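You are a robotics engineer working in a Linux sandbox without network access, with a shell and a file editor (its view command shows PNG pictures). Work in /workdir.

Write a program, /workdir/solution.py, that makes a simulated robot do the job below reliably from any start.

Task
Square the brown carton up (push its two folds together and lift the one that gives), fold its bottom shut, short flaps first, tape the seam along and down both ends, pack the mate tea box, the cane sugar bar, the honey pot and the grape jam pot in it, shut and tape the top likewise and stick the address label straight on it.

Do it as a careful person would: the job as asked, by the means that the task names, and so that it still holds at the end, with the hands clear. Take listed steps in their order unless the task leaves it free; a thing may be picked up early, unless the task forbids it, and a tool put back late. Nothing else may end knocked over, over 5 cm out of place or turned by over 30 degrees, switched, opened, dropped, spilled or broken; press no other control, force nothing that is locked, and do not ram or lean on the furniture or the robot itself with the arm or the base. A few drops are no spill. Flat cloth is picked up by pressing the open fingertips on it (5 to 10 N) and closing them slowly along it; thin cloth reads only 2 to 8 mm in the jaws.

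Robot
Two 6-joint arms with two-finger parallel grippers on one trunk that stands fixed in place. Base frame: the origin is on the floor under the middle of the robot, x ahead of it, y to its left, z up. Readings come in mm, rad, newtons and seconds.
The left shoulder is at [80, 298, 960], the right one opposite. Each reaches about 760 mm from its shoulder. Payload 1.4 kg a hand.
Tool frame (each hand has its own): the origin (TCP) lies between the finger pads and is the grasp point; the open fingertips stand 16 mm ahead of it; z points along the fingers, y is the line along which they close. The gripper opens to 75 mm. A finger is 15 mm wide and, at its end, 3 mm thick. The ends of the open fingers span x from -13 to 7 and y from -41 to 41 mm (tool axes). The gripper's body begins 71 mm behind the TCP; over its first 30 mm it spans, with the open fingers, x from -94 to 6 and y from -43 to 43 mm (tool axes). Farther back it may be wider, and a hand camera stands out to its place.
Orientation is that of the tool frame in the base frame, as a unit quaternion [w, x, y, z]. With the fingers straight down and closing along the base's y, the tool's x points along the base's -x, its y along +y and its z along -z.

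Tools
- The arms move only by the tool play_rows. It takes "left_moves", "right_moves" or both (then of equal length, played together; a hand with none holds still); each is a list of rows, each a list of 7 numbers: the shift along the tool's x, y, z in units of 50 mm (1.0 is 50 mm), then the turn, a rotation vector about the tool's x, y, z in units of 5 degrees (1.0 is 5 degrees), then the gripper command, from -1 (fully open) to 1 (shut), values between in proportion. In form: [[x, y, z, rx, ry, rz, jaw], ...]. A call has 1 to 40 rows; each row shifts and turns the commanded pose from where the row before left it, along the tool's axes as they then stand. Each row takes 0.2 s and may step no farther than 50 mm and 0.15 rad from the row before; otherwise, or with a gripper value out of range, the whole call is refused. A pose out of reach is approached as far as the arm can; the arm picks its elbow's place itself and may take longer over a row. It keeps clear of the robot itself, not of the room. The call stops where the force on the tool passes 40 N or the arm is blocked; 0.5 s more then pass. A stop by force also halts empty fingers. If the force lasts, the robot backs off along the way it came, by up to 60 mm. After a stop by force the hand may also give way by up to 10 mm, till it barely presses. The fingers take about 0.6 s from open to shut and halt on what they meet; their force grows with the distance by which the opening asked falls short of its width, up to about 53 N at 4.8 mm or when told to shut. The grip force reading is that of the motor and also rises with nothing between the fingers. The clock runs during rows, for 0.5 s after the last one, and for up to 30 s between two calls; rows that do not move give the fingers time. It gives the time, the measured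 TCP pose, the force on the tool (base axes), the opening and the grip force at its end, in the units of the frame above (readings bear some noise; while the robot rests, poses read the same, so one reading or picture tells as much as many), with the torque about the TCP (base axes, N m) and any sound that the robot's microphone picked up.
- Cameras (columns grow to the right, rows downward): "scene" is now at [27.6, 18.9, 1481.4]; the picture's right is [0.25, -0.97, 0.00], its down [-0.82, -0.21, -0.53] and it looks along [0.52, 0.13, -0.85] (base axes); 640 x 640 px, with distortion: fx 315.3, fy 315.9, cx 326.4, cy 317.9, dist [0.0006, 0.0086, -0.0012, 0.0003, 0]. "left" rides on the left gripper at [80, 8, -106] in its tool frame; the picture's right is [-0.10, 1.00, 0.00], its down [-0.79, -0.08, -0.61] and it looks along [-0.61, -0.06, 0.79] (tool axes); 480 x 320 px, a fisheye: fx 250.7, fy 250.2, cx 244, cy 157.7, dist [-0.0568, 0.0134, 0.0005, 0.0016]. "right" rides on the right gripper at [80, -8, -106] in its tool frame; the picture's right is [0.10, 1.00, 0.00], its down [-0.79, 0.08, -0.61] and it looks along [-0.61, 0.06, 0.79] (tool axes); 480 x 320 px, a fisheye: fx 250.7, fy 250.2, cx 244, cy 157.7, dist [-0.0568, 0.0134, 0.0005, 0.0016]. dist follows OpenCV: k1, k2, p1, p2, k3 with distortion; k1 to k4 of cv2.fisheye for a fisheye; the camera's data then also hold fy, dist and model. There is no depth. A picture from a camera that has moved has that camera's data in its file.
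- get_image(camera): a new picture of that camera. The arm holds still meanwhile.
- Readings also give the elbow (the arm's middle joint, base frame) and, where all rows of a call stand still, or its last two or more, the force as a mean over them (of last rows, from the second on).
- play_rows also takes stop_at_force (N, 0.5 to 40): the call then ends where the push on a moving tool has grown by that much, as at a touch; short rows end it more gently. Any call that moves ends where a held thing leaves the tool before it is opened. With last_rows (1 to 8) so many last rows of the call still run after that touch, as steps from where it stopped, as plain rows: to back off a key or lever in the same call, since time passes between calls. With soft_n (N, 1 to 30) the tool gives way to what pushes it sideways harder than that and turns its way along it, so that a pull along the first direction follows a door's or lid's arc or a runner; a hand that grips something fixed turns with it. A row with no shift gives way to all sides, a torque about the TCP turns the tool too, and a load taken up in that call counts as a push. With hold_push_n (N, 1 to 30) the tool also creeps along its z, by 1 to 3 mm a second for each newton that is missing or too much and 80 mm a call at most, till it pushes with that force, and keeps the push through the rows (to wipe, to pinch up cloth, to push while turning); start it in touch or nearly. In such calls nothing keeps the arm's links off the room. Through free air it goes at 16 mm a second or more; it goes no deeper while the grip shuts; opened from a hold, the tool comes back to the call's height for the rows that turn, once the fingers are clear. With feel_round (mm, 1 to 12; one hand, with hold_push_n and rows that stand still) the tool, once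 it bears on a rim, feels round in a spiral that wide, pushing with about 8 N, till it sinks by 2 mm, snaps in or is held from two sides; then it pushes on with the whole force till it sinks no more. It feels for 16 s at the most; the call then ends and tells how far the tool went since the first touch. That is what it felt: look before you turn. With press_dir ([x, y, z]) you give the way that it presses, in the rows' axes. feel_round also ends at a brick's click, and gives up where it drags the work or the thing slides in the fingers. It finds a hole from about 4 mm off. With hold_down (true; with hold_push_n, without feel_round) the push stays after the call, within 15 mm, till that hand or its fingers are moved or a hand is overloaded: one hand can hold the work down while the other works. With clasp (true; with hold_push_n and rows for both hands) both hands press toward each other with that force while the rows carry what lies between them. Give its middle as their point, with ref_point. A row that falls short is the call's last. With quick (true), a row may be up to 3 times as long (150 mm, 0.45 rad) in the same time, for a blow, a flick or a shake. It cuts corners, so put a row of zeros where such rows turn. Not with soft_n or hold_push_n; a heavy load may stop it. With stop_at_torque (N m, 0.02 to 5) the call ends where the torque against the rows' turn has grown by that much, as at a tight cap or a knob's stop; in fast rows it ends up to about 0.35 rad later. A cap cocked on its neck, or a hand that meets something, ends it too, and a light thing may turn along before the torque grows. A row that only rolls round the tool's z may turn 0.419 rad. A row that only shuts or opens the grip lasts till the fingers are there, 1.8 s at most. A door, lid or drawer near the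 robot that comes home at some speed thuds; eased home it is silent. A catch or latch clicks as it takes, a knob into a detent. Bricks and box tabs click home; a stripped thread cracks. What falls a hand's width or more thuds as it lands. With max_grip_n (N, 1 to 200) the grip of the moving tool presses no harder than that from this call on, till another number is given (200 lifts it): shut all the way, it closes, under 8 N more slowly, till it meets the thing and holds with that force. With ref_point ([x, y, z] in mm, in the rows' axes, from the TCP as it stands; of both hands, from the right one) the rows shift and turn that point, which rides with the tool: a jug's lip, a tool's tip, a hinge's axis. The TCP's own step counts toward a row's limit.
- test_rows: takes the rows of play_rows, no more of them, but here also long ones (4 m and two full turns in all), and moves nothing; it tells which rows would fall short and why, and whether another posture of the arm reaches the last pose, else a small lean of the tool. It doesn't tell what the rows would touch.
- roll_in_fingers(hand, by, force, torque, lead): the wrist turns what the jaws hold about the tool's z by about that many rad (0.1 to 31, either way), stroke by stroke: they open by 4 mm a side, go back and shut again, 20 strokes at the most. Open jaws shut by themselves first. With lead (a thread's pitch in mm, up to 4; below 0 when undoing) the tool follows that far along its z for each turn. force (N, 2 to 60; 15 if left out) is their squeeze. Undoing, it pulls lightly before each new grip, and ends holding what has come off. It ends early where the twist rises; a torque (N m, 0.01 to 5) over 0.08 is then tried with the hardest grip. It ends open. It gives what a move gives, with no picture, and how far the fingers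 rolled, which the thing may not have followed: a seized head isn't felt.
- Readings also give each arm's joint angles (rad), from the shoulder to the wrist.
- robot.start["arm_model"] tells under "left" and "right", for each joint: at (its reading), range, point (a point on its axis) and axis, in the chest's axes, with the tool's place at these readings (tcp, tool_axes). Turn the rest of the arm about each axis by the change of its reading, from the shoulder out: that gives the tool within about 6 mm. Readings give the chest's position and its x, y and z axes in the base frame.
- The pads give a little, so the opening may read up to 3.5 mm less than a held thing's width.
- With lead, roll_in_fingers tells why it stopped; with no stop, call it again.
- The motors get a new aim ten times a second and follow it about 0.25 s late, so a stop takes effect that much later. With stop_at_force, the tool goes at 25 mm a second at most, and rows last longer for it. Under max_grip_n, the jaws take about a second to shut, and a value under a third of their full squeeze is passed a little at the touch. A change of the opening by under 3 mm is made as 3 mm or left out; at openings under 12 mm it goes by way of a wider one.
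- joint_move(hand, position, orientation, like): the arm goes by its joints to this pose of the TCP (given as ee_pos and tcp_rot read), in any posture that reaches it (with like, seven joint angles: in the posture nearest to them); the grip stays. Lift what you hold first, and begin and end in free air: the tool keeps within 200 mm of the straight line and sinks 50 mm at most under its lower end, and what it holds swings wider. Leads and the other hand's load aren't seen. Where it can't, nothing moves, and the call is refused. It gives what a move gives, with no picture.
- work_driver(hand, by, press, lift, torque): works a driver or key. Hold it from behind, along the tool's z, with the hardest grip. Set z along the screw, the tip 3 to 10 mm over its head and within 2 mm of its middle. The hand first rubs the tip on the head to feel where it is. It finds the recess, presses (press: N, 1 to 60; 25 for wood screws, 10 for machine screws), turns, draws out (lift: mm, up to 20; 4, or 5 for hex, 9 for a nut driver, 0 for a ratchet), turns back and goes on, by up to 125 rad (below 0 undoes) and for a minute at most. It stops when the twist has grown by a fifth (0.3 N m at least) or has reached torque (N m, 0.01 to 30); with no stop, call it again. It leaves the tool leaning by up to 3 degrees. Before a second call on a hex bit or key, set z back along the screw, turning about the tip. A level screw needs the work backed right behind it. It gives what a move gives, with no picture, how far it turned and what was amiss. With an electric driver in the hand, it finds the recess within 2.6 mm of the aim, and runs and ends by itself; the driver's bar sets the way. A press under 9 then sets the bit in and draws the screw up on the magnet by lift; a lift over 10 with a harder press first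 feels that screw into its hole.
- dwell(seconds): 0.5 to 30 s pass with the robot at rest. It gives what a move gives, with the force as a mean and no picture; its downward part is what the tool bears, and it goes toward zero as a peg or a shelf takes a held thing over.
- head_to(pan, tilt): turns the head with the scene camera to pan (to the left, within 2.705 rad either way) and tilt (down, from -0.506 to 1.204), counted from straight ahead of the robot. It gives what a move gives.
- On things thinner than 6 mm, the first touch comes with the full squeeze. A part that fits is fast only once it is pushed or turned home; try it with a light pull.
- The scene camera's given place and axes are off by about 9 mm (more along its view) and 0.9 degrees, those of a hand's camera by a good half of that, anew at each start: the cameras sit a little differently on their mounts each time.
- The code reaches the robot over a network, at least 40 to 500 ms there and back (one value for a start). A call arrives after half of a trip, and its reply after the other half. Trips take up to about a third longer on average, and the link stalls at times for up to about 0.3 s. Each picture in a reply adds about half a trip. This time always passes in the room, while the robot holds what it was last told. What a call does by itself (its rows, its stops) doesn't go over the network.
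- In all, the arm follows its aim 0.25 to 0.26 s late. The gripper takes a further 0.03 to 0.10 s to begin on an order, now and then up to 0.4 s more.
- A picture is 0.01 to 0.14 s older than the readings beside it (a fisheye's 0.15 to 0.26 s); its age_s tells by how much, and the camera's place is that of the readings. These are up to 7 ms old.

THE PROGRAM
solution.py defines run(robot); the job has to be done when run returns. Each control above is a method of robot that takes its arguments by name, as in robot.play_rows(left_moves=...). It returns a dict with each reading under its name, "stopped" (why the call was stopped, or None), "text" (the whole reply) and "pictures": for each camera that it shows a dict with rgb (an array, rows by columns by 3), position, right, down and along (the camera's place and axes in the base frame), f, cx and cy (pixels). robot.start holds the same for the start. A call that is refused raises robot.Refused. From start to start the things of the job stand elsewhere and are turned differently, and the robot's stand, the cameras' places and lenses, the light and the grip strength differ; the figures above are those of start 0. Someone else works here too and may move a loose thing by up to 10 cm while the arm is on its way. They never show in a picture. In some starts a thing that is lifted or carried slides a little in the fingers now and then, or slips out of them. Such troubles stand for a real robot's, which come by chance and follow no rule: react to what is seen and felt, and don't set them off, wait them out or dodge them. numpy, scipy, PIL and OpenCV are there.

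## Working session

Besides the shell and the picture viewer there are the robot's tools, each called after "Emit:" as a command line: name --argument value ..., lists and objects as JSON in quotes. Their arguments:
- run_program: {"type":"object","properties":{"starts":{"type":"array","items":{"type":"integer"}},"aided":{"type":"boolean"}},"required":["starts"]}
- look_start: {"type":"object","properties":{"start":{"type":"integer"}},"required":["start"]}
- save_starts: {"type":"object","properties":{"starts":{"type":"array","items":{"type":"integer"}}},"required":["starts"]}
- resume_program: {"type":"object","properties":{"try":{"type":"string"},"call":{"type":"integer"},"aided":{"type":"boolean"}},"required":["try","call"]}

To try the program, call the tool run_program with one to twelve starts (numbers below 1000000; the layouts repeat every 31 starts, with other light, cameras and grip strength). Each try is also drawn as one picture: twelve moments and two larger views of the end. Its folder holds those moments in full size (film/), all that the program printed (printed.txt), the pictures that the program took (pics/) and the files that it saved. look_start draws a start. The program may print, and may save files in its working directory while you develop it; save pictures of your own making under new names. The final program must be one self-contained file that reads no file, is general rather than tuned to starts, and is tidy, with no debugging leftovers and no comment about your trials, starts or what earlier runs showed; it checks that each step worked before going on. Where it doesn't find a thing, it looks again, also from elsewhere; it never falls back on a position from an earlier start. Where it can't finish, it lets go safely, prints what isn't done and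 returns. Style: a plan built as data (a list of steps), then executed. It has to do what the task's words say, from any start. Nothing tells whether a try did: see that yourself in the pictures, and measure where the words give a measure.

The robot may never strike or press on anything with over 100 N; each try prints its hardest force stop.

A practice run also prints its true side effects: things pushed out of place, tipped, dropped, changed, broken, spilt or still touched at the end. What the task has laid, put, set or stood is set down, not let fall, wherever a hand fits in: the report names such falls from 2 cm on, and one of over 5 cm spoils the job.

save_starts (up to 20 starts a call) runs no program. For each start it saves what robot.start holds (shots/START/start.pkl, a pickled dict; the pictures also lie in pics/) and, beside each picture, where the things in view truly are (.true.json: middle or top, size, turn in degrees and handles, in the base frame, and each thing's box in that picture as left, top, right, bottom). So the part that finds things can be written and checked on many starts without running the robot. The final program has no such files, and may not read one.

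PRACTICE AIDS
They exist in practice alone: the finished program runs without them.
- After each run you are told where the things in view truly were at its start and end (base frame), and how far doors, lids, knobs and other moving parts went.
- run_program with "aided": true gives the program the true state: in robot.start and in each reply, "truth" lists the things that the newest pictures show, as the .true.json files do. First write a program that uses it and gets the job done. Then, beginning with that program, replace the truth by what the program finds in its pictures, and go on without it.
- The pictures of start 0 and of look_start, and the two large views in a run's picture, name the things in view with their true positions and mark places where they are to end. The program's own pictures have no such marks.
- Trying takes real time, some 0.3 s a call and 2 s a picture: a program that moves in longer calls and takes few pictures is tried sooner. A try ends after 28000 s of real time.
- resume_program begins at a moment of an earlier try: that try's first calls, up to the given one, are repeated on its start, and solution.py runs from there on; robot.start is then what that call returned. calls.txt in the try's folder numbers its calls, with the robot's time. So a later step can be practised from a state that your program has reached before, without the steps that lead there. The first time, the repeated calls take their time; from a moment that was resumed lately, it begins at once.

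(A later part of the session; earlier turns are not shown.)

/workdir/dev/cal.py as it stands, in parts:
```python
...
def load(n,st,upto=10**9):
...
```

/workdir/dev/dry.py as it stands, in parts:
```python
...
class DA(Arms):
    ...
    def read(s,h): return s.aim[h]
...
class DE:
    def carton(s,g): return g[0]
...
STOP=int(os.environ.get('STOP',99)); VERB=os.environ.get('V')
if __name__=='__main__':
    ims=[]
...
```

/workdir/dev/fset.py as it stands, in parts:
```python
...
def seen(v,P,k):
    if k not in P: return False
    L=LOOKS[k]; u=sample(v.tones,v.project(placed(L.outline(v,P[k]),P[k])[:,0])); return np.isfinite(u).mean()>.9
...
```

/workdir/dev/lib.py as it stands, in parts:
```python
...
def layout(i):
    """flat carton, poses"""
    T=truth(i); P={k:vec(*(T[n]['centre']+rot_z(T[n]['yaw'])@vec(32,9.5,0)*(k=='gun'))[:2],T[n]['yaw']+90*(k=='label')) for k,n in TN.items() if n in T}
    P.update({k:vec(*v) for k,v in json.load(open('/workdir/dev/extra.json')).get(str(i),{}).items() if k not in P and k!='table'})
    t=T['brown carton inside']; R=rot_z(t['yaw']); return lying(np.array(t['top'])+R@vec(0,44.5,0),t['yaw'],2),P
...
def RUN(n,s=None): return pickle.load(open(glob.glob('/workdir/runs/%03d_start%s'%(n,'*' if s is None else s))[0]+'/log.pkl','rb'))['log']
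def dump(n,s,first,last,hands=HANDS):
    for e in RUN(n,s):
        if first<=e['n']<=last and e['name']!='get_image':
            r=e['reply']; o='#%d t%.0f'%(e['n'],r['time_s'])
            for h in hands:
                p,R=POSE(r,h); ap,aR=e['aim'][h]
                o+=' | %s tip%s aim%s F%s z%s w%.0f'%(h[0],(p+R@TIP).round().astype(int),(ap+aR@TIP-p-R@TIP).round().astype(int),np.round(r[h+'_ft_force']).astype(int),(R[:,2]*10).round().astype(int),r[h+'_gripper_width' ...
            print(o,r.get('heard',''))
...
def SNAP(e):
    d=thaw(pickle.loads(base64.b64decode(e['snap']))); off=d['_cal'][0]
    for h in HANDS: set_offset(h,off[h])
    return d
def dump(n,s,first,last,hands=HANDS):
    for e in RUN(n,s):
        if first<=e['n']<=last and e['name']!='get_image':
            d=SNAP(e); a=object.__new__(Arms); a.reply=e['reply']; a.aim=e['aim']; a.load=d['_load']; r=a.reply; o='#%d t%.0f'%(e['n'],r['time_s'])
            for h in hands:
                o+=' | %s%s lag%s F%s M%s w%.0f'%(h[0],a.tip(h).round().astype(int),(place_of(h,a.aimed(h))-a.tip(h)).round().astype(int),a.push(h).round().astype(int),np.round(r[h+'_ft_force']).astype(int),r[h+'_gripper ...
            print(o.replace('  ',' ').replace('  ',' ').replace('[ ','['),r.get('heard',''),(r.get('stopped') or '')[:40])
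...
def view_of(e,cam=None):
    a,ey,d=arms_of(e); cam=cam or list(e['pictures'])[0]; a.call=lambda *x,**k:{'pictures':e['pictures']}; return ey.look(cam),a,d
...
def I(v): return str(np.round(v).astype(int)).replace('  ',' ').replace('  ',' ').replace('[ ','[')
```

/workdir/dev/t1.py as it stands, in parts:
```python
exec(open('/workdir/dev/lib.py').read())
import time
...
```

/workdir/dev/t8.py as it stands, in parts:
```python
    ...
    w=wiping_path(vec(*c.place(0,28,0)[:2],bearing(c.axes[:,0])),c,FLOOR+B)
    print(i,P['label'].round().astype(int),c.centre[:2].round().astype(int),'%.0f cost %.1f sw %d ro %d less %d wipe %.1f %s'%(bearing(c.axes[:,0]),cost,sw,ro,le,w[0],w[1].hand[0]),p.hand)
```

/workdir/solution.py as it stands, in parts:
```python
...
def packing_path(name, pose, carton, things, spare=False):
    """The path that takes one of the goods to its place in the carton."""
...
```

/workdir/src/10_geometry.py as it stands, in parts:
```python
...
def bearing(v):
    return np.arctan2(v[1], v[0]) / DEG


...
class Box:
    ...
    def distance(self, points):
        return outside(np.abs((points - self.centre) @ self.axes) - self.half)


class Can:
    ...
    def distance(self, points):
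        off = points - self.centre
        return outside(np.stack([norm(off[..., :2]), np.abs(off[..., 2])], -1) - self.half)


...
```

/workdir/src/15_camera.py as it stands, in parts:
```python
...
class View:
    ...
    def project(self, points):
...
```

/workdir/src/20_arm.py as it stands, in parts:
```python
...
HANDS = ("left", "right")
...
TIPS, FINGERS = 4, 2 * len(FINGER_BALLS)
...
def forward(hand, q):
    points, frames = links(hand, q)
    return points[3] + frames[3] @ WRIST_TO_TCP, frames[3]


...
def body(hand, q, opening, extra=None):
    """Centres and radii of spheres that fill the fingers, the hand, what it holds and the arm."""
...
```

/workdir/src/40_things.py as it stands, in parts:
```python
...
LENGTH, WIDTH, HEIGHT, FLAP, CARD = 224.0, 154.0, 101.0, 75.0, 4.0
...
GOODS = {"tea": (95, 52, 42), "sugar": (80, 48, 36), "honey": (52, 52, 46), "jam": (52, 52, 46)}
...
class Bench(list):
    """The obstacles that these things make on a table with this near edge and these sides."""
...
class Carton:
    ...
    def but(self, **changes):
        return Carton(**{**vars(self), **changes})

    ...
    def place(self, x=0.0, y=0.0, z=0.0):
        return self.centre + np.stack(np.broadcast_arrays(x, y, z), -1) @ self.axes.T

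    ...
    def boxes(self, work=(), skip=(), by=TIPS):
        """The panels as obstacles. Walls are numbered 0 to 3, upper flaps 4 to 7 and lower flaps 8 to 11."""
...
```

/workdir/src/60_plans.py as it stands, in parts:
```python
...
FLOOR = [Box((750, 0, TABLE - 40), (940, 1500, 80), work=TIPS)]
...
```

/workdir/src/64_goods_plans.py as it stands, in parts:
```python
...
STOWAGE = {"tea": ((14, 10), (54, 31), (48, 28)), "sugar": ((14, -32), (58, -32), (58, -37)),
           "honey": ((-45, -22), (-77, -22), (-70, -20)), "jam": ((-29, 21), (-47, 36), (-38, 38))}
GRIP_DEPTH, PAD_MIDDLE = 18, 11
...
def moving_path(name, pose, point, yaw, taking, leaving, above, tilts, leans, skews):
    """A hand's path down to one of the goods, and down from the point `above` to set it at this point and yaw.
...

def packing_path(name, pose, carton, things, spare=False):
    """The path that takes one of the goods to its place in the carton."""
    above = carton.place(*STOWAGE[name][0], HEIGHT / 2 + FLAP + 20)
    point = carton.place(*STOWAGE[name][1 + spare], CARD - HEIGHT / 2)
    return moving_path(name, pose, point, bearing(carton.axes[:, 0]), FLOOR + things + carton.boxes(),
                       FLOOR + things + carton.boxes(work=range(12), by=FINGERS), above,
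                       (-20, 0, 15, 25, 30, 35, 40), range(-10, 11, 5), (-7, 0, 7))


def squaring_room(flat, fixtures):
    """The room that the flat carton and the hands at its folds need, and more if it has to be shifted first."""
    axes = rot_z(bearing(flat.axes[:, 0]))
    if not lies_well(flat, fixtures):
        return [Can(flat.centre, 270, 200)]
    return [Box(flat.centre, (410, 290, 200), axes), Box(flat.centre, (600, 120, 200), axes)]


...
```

```bash
cd /workdir; cat > /tmp/st.py <<'EOF'
import sys; sys.path.insert(0,'/workdir/dev')
exec(open('/workdir/dev/lib.py').read())
S=[]
for d in sorted(glob.glob('/workdir/runs/10[78]_*')):
    n,s=int(d.split('/')[-1][:3]),int(d.split('start')[1]); seen=set()
    for e in RUN(n,s):
        if e['name']=='play_rows' and 'take_goods' in e['where'] and 'pack' in e['where'] and 'park_goods' not in e['where']:
            dd=SNAP(e); h=[h for h in HANDS if dd['_load'][h]]
            if h and dd['_load'][h[0]].name not in seen: seen.add(dd['_load'][h[0]].name); S.append((n,s,dd['_load'][h[0]].name,{'snap':e['snap']}))
pickle.dump(S,open('/tmp/packstates.pkl','wb')); print(len(S))
EOF
OMP_NUM_THREADS=1 python3 /tmp/st.py
cat > /tmp/j.py <<'EOF'
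import sys; sys.path.insert(0,'/workdir/dev')
exec(open('/workdir/dev/lib.py').read())
S=pickle.load(open('/tmp/packstates.pkl','rb'))
def report(name,every=2):
  for n,s,nm,e in [x for x in S if x[2]==name][::every]:
    d=SNAP(e); c=d['carton']; th=Bench({k:p for k,p in d['poses'].items() if k!=name},*d['table'])
    cost,path,_,_=packing_path(name,d['poses'][name],c,th); h=path.hand
    q=np.vstack([np.linspace(a,b,4) for a,b in zip(path.q[4:],path.q[5:])]); cen,rad=body(h,q,GOODS[name][1]); G=np.array([b.distance(cen)-rad for b in c.boxes()[:8]])
    R=forward(h,path.q[-1])[1]
    print(n,s,name,h[0],'cost %.1f'%cost,'z',I(R[:,2]@c.axes*100),'y',I(R[:,1]@c.axes*100),'fingers',I(G[:,:,:FINGERS].min((1,2))),'palm',I(G[4:,:,FINGERS:].min((1,2))))
if __name__=='__main__':
  for name in GOODS: report(name,4)
EOF
OMP_NUM_THREADS=1 python3 /tmp/j.py
```

```text
85
107 10 tea l cost 1.0 z [50 8 -86] y [0 100 9] fingers [24 139 -1 45 25 126 -1 44] palm [8 13 10 48]
107 20 tea l cost 0.9 z [57 7 -82] y [0 100 9] fingers [30 134 -2 45 30 124 -2 44] palm [16 8 9 49]
107 6 tea l cost 1.3 z [50 8 -86] y [0 100 9] fingers [24 139 -1 45 24 126 -1 43] palm [7 13 9 48]
108 15 tea l cost 3.5 z [42 8 -90] y [0 100 9] fingers [37 125 -1 45 36 118 -1 42] palm [13 4 11 47]
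108 21 tea l cost 2.1 z [42 8 -90] y [0 100 9] fingers [37 125 -1 45 37 118 -1 42] palm [15 4 11 46]
108 7 tea l cost 2.3 z [42 8 -90] y [0 100 9] fingers [37 125 -1 45 37 117 -1 39] palm [15 3 10 43]
107 10 sugar l cost 2.3 z [42 -8 -90] y [0 100 -9] fingers [33 129 48 -1 33 114 48 -6] palm [13 4 52 2]
107 20 sugar l cost 1.3 z [57 -14 -81] y [0 98 -17] fingers [25 138 40 6 25 123 40 3] palm [11 10 24 13]
107 9 sugar l cost 2.4 z [57 -14 -81] y [0 98 -17] fingers [25 138 40 6 25 124 40 -2] palm [11 10 24 8]
108 16 sugar l cost 1.0 z [57 -14 -81] y [0 98 -17] fingers [26 138 40 6 26 120 40 -1] palm [15 7 30 9]
108 23 sugar l cost 1.7 z [57 -14 -81] y [0 98 -17] fingers [25 138 40 6 26 123 40 -1] palm [12 10 26 9]
108 8 sugar l cost 2.1 z [42 -8 -90] y [0 100 -9] fingers [33 129 48 -1 33 114 48 -5] palm [13 4 51 3]
107 10 honey r cost 2.0 z [-64 2 -77] y [-14 -99 9] fingers [134 17 37 3 134 15 37 -3] palm [20 8 5 5]
107 20 honey r cost 1.5 z [-64 2 -77] y [-14 -99 9] fingers [134 16 37 3 127 16 37 -3] palm [14 12 21 5]
107 9 honey r cost 0.7 z [-64 0 -77] y [0 -100 0] fingers [139 20 44 0 137 19 44 0] palm [16 13 21 8]
108 16 honey r cost 1.3 z [-64 2 -77] y [-14 -99 9] fingers [134 16 37 3 133 15 37 -2] palm [20 8 17 6]
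108 23 honey r cost 1.3 z [-64 2 -77] y [-14 -99 9] fingers [134 16 37 3 131 16 37 -2] palm [18 12 19 6]
108 8 honey r cost 1.7 z [-64 0 -77] y [0 -100 0] fingers [139 20 44 0 140 19 44 -3] palm [19 12 14 5]
107 10 jam r cost 2.3 z [-41 20 -89] y [-28 -96 -8] fingers [113 30 1 46 113 27 -5 41] palm [8 7 3 40]
107 20 jam r cost 2.3 z [-41 20 -89] y [-28 -96 -8] fingers [113 30 1 46 113 29 -5 40] palm [7 9 3 39]
107 9 jam r cost 2.1 z [-41 20 -89] y [-28 -96 -8] fingers [113 30 1 46 113 25 -5 46] palm [8 4 3 45]
108 16 jam r cost 2.4 z [-41 20 -89] y [-28 -96 -8] fingers [113 30 1 46 113 29 -5 42] palm [8 8 3 41]
108 23 jam r cost 2.2 z [-41 20 -89] y [-28 -96 -8] fingers [113 30 1 46 113 29 -5 41] palm [8 9 3 40]
108 8 jam r cost 2.3 z [-41 20 -89] y [-28 -96 -8] fingers [113 30 1 46 113 29 -5 43] palm [8 9 3 42]
```

```bash
cd /workdir; python3 - <<'EOF'
s=open('src/64_goods_plans.py').read()
s=s.replace("""    return moving_path(name, pose, point, bearing(carton.axes[:, 0]), FLOOR + things + carton.boxes(),
                       FLOOR + things + carton.boxes(work=range(12), by=FINGERS), above,
                       (-20, 0, 15, 25, 30, 35, 40), range(-10, 11, 5), (-7, 0, 7))""","""    given_way = carton.but(upper=[angle - 9 for angle in carton.upper]).boxes()[4:8]
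    return moving_path(name, pose, point, bearing(carton.axes[:, 0]), FLOOR + things + carton.boxes(),
                       FLOOR + things + carton.boxes(work=range(12), by=FINGERS) + given_way, above,
                       (-20, 0, 15, 20, 25, 30, 35, 40), range(-10, 11, 5), (-7, 0, 7))""")
s=s.replace('"jam": ((-29, 21), (-47, 36), (-38, 38))','"jam": ((-27, 21), (-42, 35), (-36, 37))')
open('src/64_goods_plans.py','w').write(s)
EOF
OMP_NUM_THREADS=1 python3 /tmp/j.py
```

```text
107 10 tea l cost 3.1 z [34 16 -93] y [0 98 17] fingers [30 130 7 36 31 118 7 36] palm [6 7 21 37]
107 20 tea l cost 3.6 z [42 16 -89] y [0 98 17] fingers [37 125 7 36 37 116 7 36] palm [14 3 21 37]
107 6 tea l cost 3.3 z [34 16 -93] y [0 98 17] fingers [30 130 7 36 31 118 7 35] palm [5 7 20 36]
108 15 tea l cost 3.8 z [42 16 -89] y [0 98 17] fingers [37 125 7 36 36 116 7 34] palm [13 4 21 35]
108 21 tea l cost 3.1 z [34 16 -93] y [0 98 17] fingers [30 130 7 36 31 122 7 34] palm [5 11 22 35]
108 7 tea l cost 3.1 z [34 16 -93] y [0 98 17] fingers [30 131 7 36 31 121 7 31] palm [4 11 21 32]
107 10 sugar l cost 3.4 z [42 -16 -89] y [0 98 -17] fingers [33 129 40 7 33 112 40 1] palm [12 4 37 12]
107 20 sugar l cost 3.7 z [57 -14 -81] y [0 98 -17] fingers [25 138 40 6 25 123 40 3] palm [11 10 24 13]
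107 9 sugar l cost 4.2 z [57 -14 -81] y [0 98 -17] fingers [25 138 40 6 25 124 40 -2] palm [11 10 24 8]
108 16 sugar l cost 3.8 z [57 -14 -81] y [0 98 -17] fingers [26 138 40 6 26 120 40 -1] palm [15 7 30 9]
108 23 sugar l cost 3.9 z [57 -14 -81] y [0 98 -17] fingers [25 138 40 6 26 123 40 -1] palm [12 10 26 9]
108 8 sugar l cost 3.4 z [42 -16 -89] y [0 98 -17] fingers [33 129 40 7 33 113 40 2] palm [13 4 33 13]
107 10 honey r cost 27.6 z [-57 1 -82] y [-14 -99 9] fingers [138 17 37 4 139 12 36 -3] palm [23 -2 8 5]
107 20 honey r cost 2.0 z [-64 -4 -77] y [-14 -98 17] fingers [134 16 28 11 126 16 28 5] palm [14 12 6 15]
107 9 honey r cost 2.7 z [-64 -7 -76] y [0 -100 9] fingers [139 20 36 7 136 19 35 8] palm [16 13 5 18]
108 16 honey r cost 2.9 z [-64 -7 -76] y [0 -100 9] fingers [139 20 36 7 138 19 36 2] palm [18 12 3 13]
108 23 honey r cost 2.1 z [-64 -4 -77] y [-14 -98 17] fingers [134 16 28 11 130 16 28 5] palm [18 12 5 15]
108 8 honey r cost 3.1 z [-57 -7 -82] y [0 -100 9] fingers [144 20 36 8 144 17 36 4] palm [22 2 4 15]
107 10 jam r cost 1.8 z [-33 26 -91] y [28 95 17] fingers [75 49 11 31 75 49 11 23] palm [32 10 6 16]
107 20 jam r cost 3.2 z [-33 26 -91] y [-28 -95 -17] fingers [112 29 9 39 112 28 4 33] palm [8 4 14 29]
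107 9 jam r cost 3.0 z [-34 21 -92] y [-14 -98 -17] fingers [117 34 7 40 117 29 5 40] palm [6 3 19 42]
108 16 jam r cost 3.1 z [-34 21 -92] y [-14 -98 -17] fingers [117 34 7 40 117 33 5 35] palm [6 7 19 38]
108 23 jam r cost 3.1 z [-34 21 -92] y [-14 -98 -17] fingers [117 34 7 40 117 33 5 34] palm [6 8 19 36]
108 8 jam r cost 3.0 z [-34 21 -92] y [-14 -98 -17] fingers [117 34 7 40 117 33 5 36] palm [6 8 19 39]
```

```bash
cd /workdir; python3 - <<'EOF'
s=open('src/64_goods_plans.py').read()
a=s.index('def packing_path'); b=s.index('def squaring_room')
s=s[:a]+'''def packing_path(name, pose, carton, things, spare=False):
    """The path that takes one of the goods to its place in the carton; close to a long wall the hand leans away from it."""
    (x, y), above = STOWAGE[name][1 + spare], carton.place(*STOWAGE[name][0], HEIGHT / 2 + FLAP + 20)
    leans = [-10 * np.sign(y)] if abs(y) > 33 else range(-10, 11, 5)
    return moving_path(name, pose, carton.place(x, y, CARD - HEIGHT / 2), bearing(carton.axes[:, 0]),
                       FLOOR + things + carton.boxes(), FLOOR + things + carton.boxes(work=range(12), by=FINGERS), above,
                       (-20, 0, 15, 20, 25, 30, 35, 40), leans, (-7, 0, 7))


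'''+s[b:]
s=s.replace('"jam": ((-27, 21), (-42, 35), (-36, 37))','"jam": ((-27, 21), (-43, 35), (-36, 37))')
open('src/64_goods_plans.py','w').write(s)
EOF
cat > /tmp/k.py <<'EOF'
exec(open('/tmp/j.py').read().split("if __name__")[0])
report('jam',1)
for n,s,nm,e in S:
    d=SNAP(e); c=d['carton']; th=Bench({k:p for k,p in d['poses'].items() if k!=nm},*d['table'])
    print(nm[0],'%.0f/%.0f'%tuple(packing_path(nm,d['poses'][nm],c,th,sp)[0] for sp in (False,True)),end=' ')
EOF
OMP_NUM_THREADS=1 python3 /tmp/k.py
```

```text
107 10 jam r cost 197.3 z [-62 4 -79] y [-28 -95 17] fingers [96 47 -16 64 96 46 -16 59] palm [-10 40 -13 55]
107 13 jam r cost 243.0 z [34 -16 -93] y [0 -98 17] fingers [141 -1 -10 71 137 -5 -11 70] palm [93 -21 -9 84]
107 14 jam r cost 171.9 z [-62 4 -79] y [-28 -95 17] fingers [96 47 -16 64 95 46 -16 60] palm [-10 40 -14 55]
107 17 jam r cost 305.2 z [-62 4 -79] y [-28 -95 17] fingers [96 47 -16 64 96 47 -16 56] palm [-10 41 -13 51]
107 20 jam r cost 129.4 z [-62 4 -79] y [-28 -95 17] fingers [96 47 -16 64 94 47 -16 59] palm [-11 42 -13 55]
107 22 jam r cost 251.6 z [-62 4 -79] y [-28 -95 17] fingers [96 47 -16 64 96 47 -16 61] palm [-10 42 -14 57]
107 25 jam r cost 314.3 z [-62 4 -79] y [-28 -95 17] fingers [96 47 -16 64 96 45 -16 56] palm [-10 37 -13 50]
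107 6 jam r cost 406.0 z [-33 -7 -94] y [28 95 -17] fingers [76 48 -16 58 76 47 -15 42] palm [29 7 -18 44]
107 9 jam r cost 105.5 z [-62 4 -79] y [-28 -95 17] fingers [96 47 -16 64 96 45 -16 64] palm [-10 37 -13 61]
108 1 jam r cost 43.5 z [-62 4 -79] y [-28 -95 17] fingers [96 47 -16 64 96 45 -16 59] palm [-10 38 -13 55]
108 11 jam r cost 145.5 z [-62 4 -79] y [-28 -95 17] fingers [96 47 -16 64 96 47 -16 60] palm [-10 43 -13 56]
108 15 jam r cost 43.6 z [-62 4 -79] y [-28 -95 17] fingers [96 47 -16 64 95 47 -16 58] palm [-11 41 -13 54]
108 16 jam r cost 77.8 z [-62 4 -79] y [-28 -95 17] fingers [96 47 -16 64 96 47 -16 60] palm [-10 41 -13 56]
108 18 jam r cost 105.5 z [-62 4 -79] y [-28 -95 17] fingers [96 47 -16 64 96 46 -16 61] palm [-10 38 -13 57]
108 19 jam r cost 43.3 z [-62 4 -79] y [-28 -95 17] fingers [96 47 -16 64 96 47 -16 57] palm [-10 43 -13 52]
108 21 jam r cost 113.8 z [-62 4 -79] y [-28 -95 17] fingers [96 47 -16 64 96 47 -16 61] palm [-10 44 -13 57]
108 23 jam r cost 134.1 z [-62 4 -79] y [-28 -95 17] fingers [96 47 -16 64 96 47 -16 59] palm [-10 42 -13 55]
108 24 jam r cost 44.0 z [-62 4 -79] y [-28 -95 17] fingers [96 47 -16 64 96 47 -16 61] palm [-10 42 -14 56]
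108 3 jam r cost 43.3 z [-62 4 -79] y [-28 -95 17] fingers [96 47 -16 64 96 46 -16 56] palm [-10 40 -14 52]
108 7 jam r cost 131.6 z [-62 4 -79] y [-28 -95 17] fingers [96 47 -16 64 96 47 -16 61] palm [-10 44 -14 57]
108 8 jam r cost 80.2 z [-62 4 -79] y [-28 -95 17] fingers [96 47 -16 64 96 47 -16 62] palm [-10 42 -13 57]
t 1/1 s 2/53 h 2/2 j 197/199 t 1/2 s 1/59 h 29/28 j 243/247 t 1/1 s 3/55 h 2/1 j 172/174 t 1/1 s 3/55 h 2/2 j 305/310 t 1/1 s 1/50 h 1/1 j 129/131 t 1/1 s 2/53 h 30/26 j 252/254 t 1/1 s 3/55 h 31/27 j 314/319 t 1/2 t 1/1 s 3/53 h 30/27 j 406/412 t 1/1 s 2/56 h 1/0 j 105/107 t 1/1 s 3/55 h 1/2 j 43/50 t 1/1 s 1/54 h 2/1 j 145/147 t 4/4 s 3/53 h 1/1 j 44/50 t 1/1 s 1/55 h 1/2 j 78/79 t 2/1 s 3/53 h 1/2 j 106/107 t 1/1 s 2/51 h 2/1 j 43/50 t 2/1 s 2/51 h 1/1 j 114/115 t 1/1 s 2/55 h 1/2 j 134/136 t 1/1 s 1/54 h 1/1 j 44/50 t 1/1 s 3/54 h 1/2 j 43/50 t 2/1 s 2/53 h 2/1 j 132/133 t 1/1 s 2/52 h 2/1 j 80/82 
```

```bash
cd /workdir; sed -i 's/leans = \[-10 \* np.sign(y)\]/leans = [10 * np.sign(y)]/' src/64_goods_plans.py; OMP_NUM_THREADS=1 python3 /tmp/k.py; echo; sed -n 100,126p runs/108_start15/out.txt | cut -c1-170
```

```text
107 10 jam r cost 1.2 z [-34 16 -93] y [0 -98 -17] fingers [123 38 5 40 123 36 4 35] palm [6 9 19 35]
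107 13 jam r cost 2.0 z [-34 21 -92] y [-14 -98 -17] fingers [118 33 7 40 118 29 4 38] palm [7 4 11 41]
107 14 jam r cost 2.8 z [-41 27 -87] y [-28 -95 -17] fingers [109 34 10 38 109 31 6 32] palm [3 11 17 30]
107 17 jam r cost 1.4 z [-34 21 -92] y [-14 -98 -17] fingers [118 33 7 40 118 32 5 34] palm [7 6 19 36]
107 20 jam r cost 2.2 z [-33 26 -91] y [-28 -95 -17] fingers [113 28 9 39 113 27 4 33] palm [9 3 14 29]
107 22 jam r cost 1.2 z [-34 21 -92] y [-14 -98 -17] fingers [118 33 7 40 118 32 5 36] palm [8 7 18 38]
107 25 jam r cost 1.6 z [-34 16 -93] y [0 -98 -17] fingers [123 38 5 40 123 33 4 35] palm [6 5 19 36]
107 6 jam r cost 1.5 z [-34 21 -92] y [-14 -98 -17] fingers [118 33 7 40 118 31 4 35] palm [7 5 16 38]
107 9 jam r cost 1.5 z [-34 16 -93] y [0 -98 -17] fingers [123 38 5 40 123 33 4 40] palm [6 6 19 41]
108 1 jam r cost 1.7 z [-34 16 -93] y [0 -98 -17] fingers [123 38 5 40 123 33 4 35] palm [5 6 19 35]
108 11 jam r cost 32.2 z [-48 29 -83] y [-28 -95 -17] fingers [104 39 11 37 104 39 7 32] palm [-3 23 20 31]
108 15 jam r cost 1.5 z [-34 21 -92] y [-14 -98 -17] fingers [118 33 7 40 118 31 5 33] palm [6 6 19 35]
108 16 jam r cost 1.3 z [-34 21 -92] y [-14 -98 -17] fingers [118 33 7 40 118 32 5 35] palm [7 6 19 38]
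108 18 jam r cost 2.1 z [-34 21 -92] y [-14 -98 -17] fingers [118 33 7 40 118 28 5 36] palm [6 3 19 38]
108 19 jam r cost 1.2 z [-34 21 -92] y [-14 -98 -17] fingers [118 33 7 40 118 33 5 32] palm [7 8 19 34]
108 21 jam r cost 1.1 z [-34 21 -92] y [-14 -98 -17] fingers [118 33 7 40 118 33 5 36] palm [7 9 19 38]
108 23 jam r cost 1.2 z [-34 21 -92] y [-14 -98 -17] fingers [118 33 7 40 118 32 5 34] palm [7 7 19 36]
108 24 jam r cost 1.7 z [-34 21 -92] y [-14 -98 -17] fingers [118 33 7 40 118 33 5 36] palm [7 7 18 38]
108 3 jam r cost 1.6 z [-34 21 -92] y [-14 -98 -17] fingers [118 33 7 40 118 30 5 31] palm [6 5 20 34]
108 7 jam r cost 1.5 z [-33 26 -91] y [-28 -95 -17] fingers [113 28 9 39 113 28 4 35] palm [10 6 12 31]
108 8 jam r cost 1.1 z [-34 21 -92] y [-14 -98 -17] fingers [118 33 7 40 118 32 5 36] palm [7 7 19 39]
t 1/1 s 2/2 h 2/2 j 1/1 t 1/2 s 1/1 h 29/28 j 2/2 t 1/1 s 3/3 h 2/1 j 3/31 t 1/1 s 3/2 h 2/2 j 1/2 t 1/1 s 1/1 h 1/1 j 2/2 t 1/1 s 2/2 h 30/26 j 1/1 t 1/1 s 3/2 h 31/27 j 2/2 t 1/2 t 1/1 s 3/2 h 30/27 j 2/2 t 1/1 s 2/3 h 1/0 j 1/2 t 1/1 s 3/2 h 1/2 j 2/2 t 1/1 s 1/2 h 2/1 j 32/39 t 4/4 s 3/2 h 1/1 j 2/2 t 1/1 s 1/2 h 1/2 j 1/1 t 2/1 s 3/2 h 1/2 j 2/2 t 1/1 s 2/2 h 2/1 j 1/1 t 2/1 s 2/3 h 1/1 j 1/1 t 1/1 s 2/2 h 1/2 j 1/2 t 1/1 s 1/2 h 1/1 j 2/2 t 1/1 s 3/2 h 1/2 j 2/1 t 2/1 s 2/2 h 2/1 j 1/2 t 1/1 s 2/2 h 2/1 j 1/1 
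== #365 pack done t=813 cpu 3
#366 find honey scene [480 -367    0] 0.86 [-4  1  0]
#368 confirm honey right [483 -367    0] 0.44 [-1  1  0]
#370 confirm honey right [483 -368    0] 0.32 [-1  0  0]
#370 TROUBLE pack the honey: the honey is not where it was [('pack', 2648), ('pack', 2384), ('take_goods', 2330), ('confirm', 1831)]
== #374 free_hands done t=834 cpu 0
#375 LOOK 295/0.91 C[441 -25 793] yaw -77 up [ 0  0 57] corner 90 U[ 0 -1 -4  4] L[90 90 90 90] ERR [-3 -2  0] -1 0 [ 2 -2 -3  5] 
#376 find honey scene [480 -367    0] 0.86 [-4  1  0]
#376 find jam scene [573 -313    0] 0.74 [-6  3  0]
#376 find label scene [442 330 -31] 0.88 [-1  2  0]
#376 find gun scene [484 -500   39] 0.35 [4  7 -1]
== #376 take_stock_again done t=834 cpu 2
#377 find honey scene [480 -367    0] 0.85 [-4  1  0]
#379 confirm honey right [483 -368    0] 0.45 [-1  0  0]
#381 confirm honey right [483 -368    0] 0.30 [-1  0  0]
#381 TROUBLE pack the honey: the honey is not where it was [('pack', 2648), ('pack', 2384), ('take_goods', 2330), ('confirm', 1831)]
== #385 free_hands done t=854 cpu 0
#386 LOOK 296/0.91 C[441 -25 793] yaw -77 up [ 0  0 57] corner 90 U[ 0 -1 -4  4] L[90 90 90 90] ERR [-3 -2  0] -1 0 [ 1 -2 -3  5] 
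#387 find honey scene [480 -367    0] 0.85 [-4  1  0]
#387 find jam scene [574 -313    0] 0.74 [-5  3  0]
#387 find label scene [442 330 -31] 0.88 [-1  2  0]
#387 find gun scene [484 -500   39] 0.35 [3  7 -1]
== #387 take_stock_again done t=854 cpu 2
#388 find honey scene [480 -367    0] 0.85 [-4  1  0]
#390 confirm honey right [483 -368    0] 0.55 [-1  0  0]
#392 confirm honey right [483 -369    0] 0.43 [-1 -1  0]
#409 MOVED honey pot [406.  38. 816.] -> [407.  39. 781.] 1 since 408
```

```bash
cd /workdir; sed -n 36,72p runs/108_start7/out.txt | cut -c1-170; echo ...; sed -n 158,182p runs/108_start7/out.txt | cut -c1-170
```

```text
== #146 fold_short_flaps done t=321 cpu 5
#166 LOOK 297/0.97 289/0.96 C[452 -11 868] yaw -60 up [ 0  0 57] corner 89 U[87 86 35 50] L[0 0 0 0] ERR [-3  1  1] 0 -0 [ 0 -1  1 -2] 
== #166 fold_long_flaps done t=393 cpu 5
#176 LOOK 282/0.96 282/0.96 C[451 -15 868] yaw -28 up [ 0  0 57] corner 89 U[89 84 34 49] L[0 0 0 0] ERR [-2  1  1] -0 -1 [ 2 -3  0 -2] 
== #176 turn_for_taping done t=419 cpu 7
#177 find gun scene [523 -501   38] 0.48 [4  6 -3]
== #182 ready_gun done t=438 cpu 0
#195 LOOK 151/0.93 C[446 -23 868] yaw -26 up [ 0  0 57] corner 89 U[92 92 87 85] L[0 0 0 0] ERR [-2  1  1] -0 0 [ 2  2 -2 -5] l[-77  12  54] F[ 2  -1 -14] w52
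#197 GRIP 0.52 [ 3.1 -0.1  0.3] [ 0.  -0.  -0.1]
#199 roll [122   6  86] [126   2   6] [-1  0  0]  
#200 roll [126   6  86] [123   1   9] [-3  0 -1]  lag43
#201 roll [123   6  86] [119   1   6] [-6 -1 -1]  lag31
#202 roll [119  18  86] [119   1  16] [-6 -1  1] rip lag31
#203 roll [119  30  86] [118   1  28] [-6 -1  1] rip lag31
#204 roll [118  42  86] [119   1  41] [-6 -1  0]  lag31
#205 roll [119  56  86] [122   0  57] [-2  0  0] rip lag52
#206 roll [114  70  83] [113   5  74] [-1 -1 -1]  lag55
#207 roll [98 64 80] [107   6  75] [-1  0 -2]  lag55
#208 roll [96 62 80] [111   6  72] [-1  0 -3]  lag58
#209 roll [94 72 80] [118 -27  26] [-5 -2 -1] rip, rip lag54
#209 TROUBLE tape the bottom: the roller left its track [('tape_seam', 2286), ('along_top', 2246), ('_t', 2642), ('to', 2241)]
== #222 free_hands done t=524 cpu 0
#223 LOOK 255/0.94 C[443 -12 868] yaw -31 up [ 0  0 57] corner 89 U[92 92 87 83] L[0 0 0 0] ERR [-1  1  2] -0 -1 [ 2  2 -3 -7] 
#224 find tea scene [505 354   7] 0.82 [-4  1  0]
#224 find sugar scene [385 274  22] 0.93 [-4  2  1]
#224 find honey scene [407 -471    0] 0.73 [-3  0  0]
#224 find jam scene [576 -348    0] 0.84 [-4  2  0]
#224 find label scene [600 211   1] 0.92 [-2  2  0]
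#224 find gun scene [534 -493   38] 0.45 [4  6 -2]
== #224 take_stock_again done t=524 cpu 3
#225 find gun scene [534 -493   38] 0.45 [4  6 -2]
== #230 ready_gun done t=540 cpu 0
#242 LOOK 160/0.95 C[441 -12 868] yaw -30 up [ 0  0 57] corner 89 U[92 92 85 80] L[0 0 0 0] ERR [-3  1  1] -0 -0 [  2   2  -6 -10] l[-93   4  53] F[ 6   0 -18] w52
#244 GRIP 0.56 [-2.5  0.1  0.1] [-0.  -2.7  0. ]
#246 roll [122   6  86] [126   4   8] [0 0 0]  
#247 roll [126   6  86] [124   3   6] [-3 -1  0]  lag38
#248 roll [124   6  86] [120   1   5] [-6 -1  0] rip lag35
...
#494 LOOK 216/0.96 216/0.96 C[448 -20 792] yaw -33 up [ 0  0 57] corner 90 U[89 80 36 52] L[90 90 90 90] ERR [-3  1  0] 1 -1 [ 1 -6  0  0] 
== #494 turn_for_taping done t=1122 cpu 2
#495 find gun scene [531 -501   38] 0.45 [4  6 -3]
== #500 ready_gun done t=1136 cpu 0
#513 LOOK 103/0.94 C[445 -20 792] yaw -32 up [ 0  0 57] corner 90 U[92 92 85 84] L[90 90 90 90] ERR [-4  0  0] 1 -1 [ 2  2 -5 -6] l[-77   3  54] F[ 2   0 -14] w52
#514 STOP stopped in row 12 (right hand): the held thing left the tool; the commanded pose is now the measured one
#514 HEARD thud
#514 TROUBLE tape the top: stopped in row 12 (right hand): the held thing left the tool; the commanded pose is now the measured one [('sight_gun', 2254), ('travel', 524),
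== #523 free_hands done t=1182 cpu 0
#525 LOOK 216/0.96 C[449 -22 792] yaw -32 up [ 0  0 57] corner 90 U[91 85 51 54] L[90 90 90 90] ERR [-2 -1  0] 1 -1 [ 3 -3  0  1] l[-399  291  218] F[-10  -2   6] w75
#526 find label scene [600 211   1] 0.93 [-2  2  0]
#526 find gun scene [625 -318  108] 0.46 [-8  9 -1]
== #526 take_stock_again done t=1183 cpu 1
#528 find gun scene [625 -318  108] 0.46 [-8  9 -1]
#530 find gun scene [625 -318  107] 0.45 [-7  8 -2]
#530 TROUBLE tape the top: there is no room or reach to take the tape gun [('turn_gun', 2161), ('move_gun', 2152), ('take_gun', 2122), ('sound', 1478)]
== #534 free_hands done t=1197 cpu 0
#536 LOOK 222/0.96 C[448 -22 792] yaw -32 up [ 0  0 57] corner 90 U[91 82 51 53] L[90 90 90 90] ERR [-2  0  0] 1 -1 [ 3 -6  0  1] l[-400  291  218] F[-10  -2   6] w75
#537 find label scene [600 211   1] 0.92 [-2  2  0]
#537 find gun scene [625 -318  108] 0.46 [-8  9 -1]
== #537 take_stock_again done t=1198 cpu 1
#539 find gun scene [627 -318  111] 0.37 [-6  8  2]
#541 find gun scene [625 -318  108] 0.44 [-8  9 -1]
#541 TROUBLE tape the top: there is no room or reach to take the tape gun [('turn_gun', 2161), ('move_gun', 2152), ('take_gun', 2122), ('sound', 1478)]
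== #545 free_hands done t=1212 cpu 0
```

```bash
cd /workdir; cat dev/z.py | head -20; cat runs/108_start7/printed.txt | tail -12 | cut -c1-250; cat > /tmp/g.py <<'EOF'
import sys; sys.path.insert(0,'/workdir/dev')
exec(open('/workdir/dev/lib.py').read())
import cv2
ims=[]
for n,s,k in ((108,7,526),(107,5,None)):
    L=RUN(n,s); E=[e for e in L if e['pictures'] and 'scene' in e['pictures'] and (k is None or e['n']==k)]; e=E[-1]
    g=e['T']['red tape gun']; print(n,s,e['n'],g)
    v,_,_=view_of(e,'scene'); c=v.project(np.array(g['centre'])).astype(int); rgb=e['pictures']['scene']['rgb']
    rgb=np.pad(rgb,((80,80),(80,80),(0,0))); ims.append(cv2.resize(rgb[c[1]:c[1]+160,c[0]:c[0]+160],(480,480),interpolation=cv2.INTER_CUBIC))
L=RUN(108,7); e=[e for e in L if e['pictures'] and 'right' in e['pictures'] and e['n']<30 and any(t['name']=='red tape gun' for t in e['truth'])]
if e: ims.append(np.pad(e[0]['pictures']['right']['rgb'],((80,80),(0,0),(0,0))))
cv2.imwrite('/workdir/v/a.png',np.hstack(ims)[...,::-1])
# all gun drops so far
for d in sorted(glob.glob('/workdir/runs/*')):
    n=int(d.split('/')[-1][:3])
    try: t=open(d+'/out.txt').read()
    except: continue
    if n>=90 and 'left the tool' in t:
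        s=int(d.split('start')[1]); L=RUN(n,s)
        for i,e in enumerate(L):
            if 'left the tool' in (e['reply'].get('stopped') or '') and e['name']!='get_image':
                dd=SNAP(L[i-1]); ld=[l.name for l in dd['_load'].values() if l]
                later=[x['T']['red tape gun'] for x in L[i:i+16] if 'red tape gun' in x['T']]
                print(n,s,e['n'],ld,e['where'][-5:-3],'hand z %.0f'%max(e['reply'][h+'_ee_pos'][2] for h in HANDS if dd['_load'][h]) if ld else '',{k:later[-1][k] for k in ('centre','yaw','tilt')} if ld==['gun'] else '')
EOF
OMP_NUM_THREADS=1 python3 /tmp/g.py
```

```text
"""z.py cols half width  run_start:n,n,n ... : scene crops round the carton"""
from vis import *
import sys
ims=[]; cols,half,width=map(int,sys.argv[1:4])
for a in sys.argv[4:]:
    r,ns=a.split(':'); n,s=r.split('_'); L=RUN(int(n),s)
    for k in map(int,ns.split(',')):
        e=[e for e in L if e['pictures'] and e['n']<=k][-1]; cam=list(e['pictures'])[0]; v=View(e['pictures'][cam]); im=v.rgb
        if cam=='scene':
            d=SNAP(e); u=v.project(d['carton'].centre+Z*30).astype(int); im=im[max(0,u[1]-half):u[1]+half,max(0,u[0]-half):u[0]+half]
        im=cv2.resize(np.ascontiguousarray(im),None,fx=width/im.shape[1],fy=width/im.shape[1],interpolation=cv2.INTER_CUBIC); cv2.putText(im,'%s #%d'%(r,e['n']),(3,14),0,.5,(255,255,0),1); ims.append(im)
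mont(ims,cols)
Trouble tape the bottom the roller left its track
Trouble pack the sugar the sugar is not where it was
Trouble tape the top stopped in row 12 (right hand): the held thing left the tool; the commanded pose is now the measured one
Trouble tape the top there is no room or reach to take the tape gun
Trouble tape the top there is no room or reach to take the tape gun
Trouble tape the top there is no room or reach to take the tape gun
Trouble tape the top there is no room or reach to take the tape gun
108 7 526 {'name': 'red tape gun', 'centre': [651.0, -350.0, 769.0], 'size': [307.0, 125.0, 58.0], 'yaw': 109.0, 'tilt': 0, 'foot_top_z': [740.0, 798.0], 'handles': [[698.0, -432.0, 769.0]], 'n': 521}
107 5 280 {'name': 'red tape gun', 'centre': [761.0, -320.0, 794.0], 'size': [307.0, 125.0, 58.0], 'yaw': 82.0, 'tilt': 60, 'foot_top_z': [679.0, 908.0], 'handles': [[757.0, -414.0, 777.0]], 'n': 266}
103 0 358 ['honey'] ['set_down', 'travel'] hand z 929 
103 0 407 [] ['pack', 'take_goods']  
103 0 477 [] ['pack', 'take_goods']  
105 0 80 [] ['park_goods', 'take_goods']  
107 2 37 ['gun'] ['travel', '_p'] hand z 850 {'centre': [505.0, -533.0, 772.0], 'yaw': 40.0, 'tilt': 1}
107 20 569 ['jam'] ['travel', '_p'] hand z 1044 
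107 25 78 [] ['take_goods', '_p']  
107 5 197 ['gun'] ['travel', '_p'] hand z 1197 {'centre': [217.0, -433.0, 1020.0], 'yaw': 145.0, 'tilt': 26}
108 18 397 [] ['pack', 'take_goods']  
108 7 514 ['gun'] ['sight_gun', 'travel'] hand z 1071 {'centre': [651.0, -350.0, 769.0], 'yaw': 109.0, 'tilt': 0}
```

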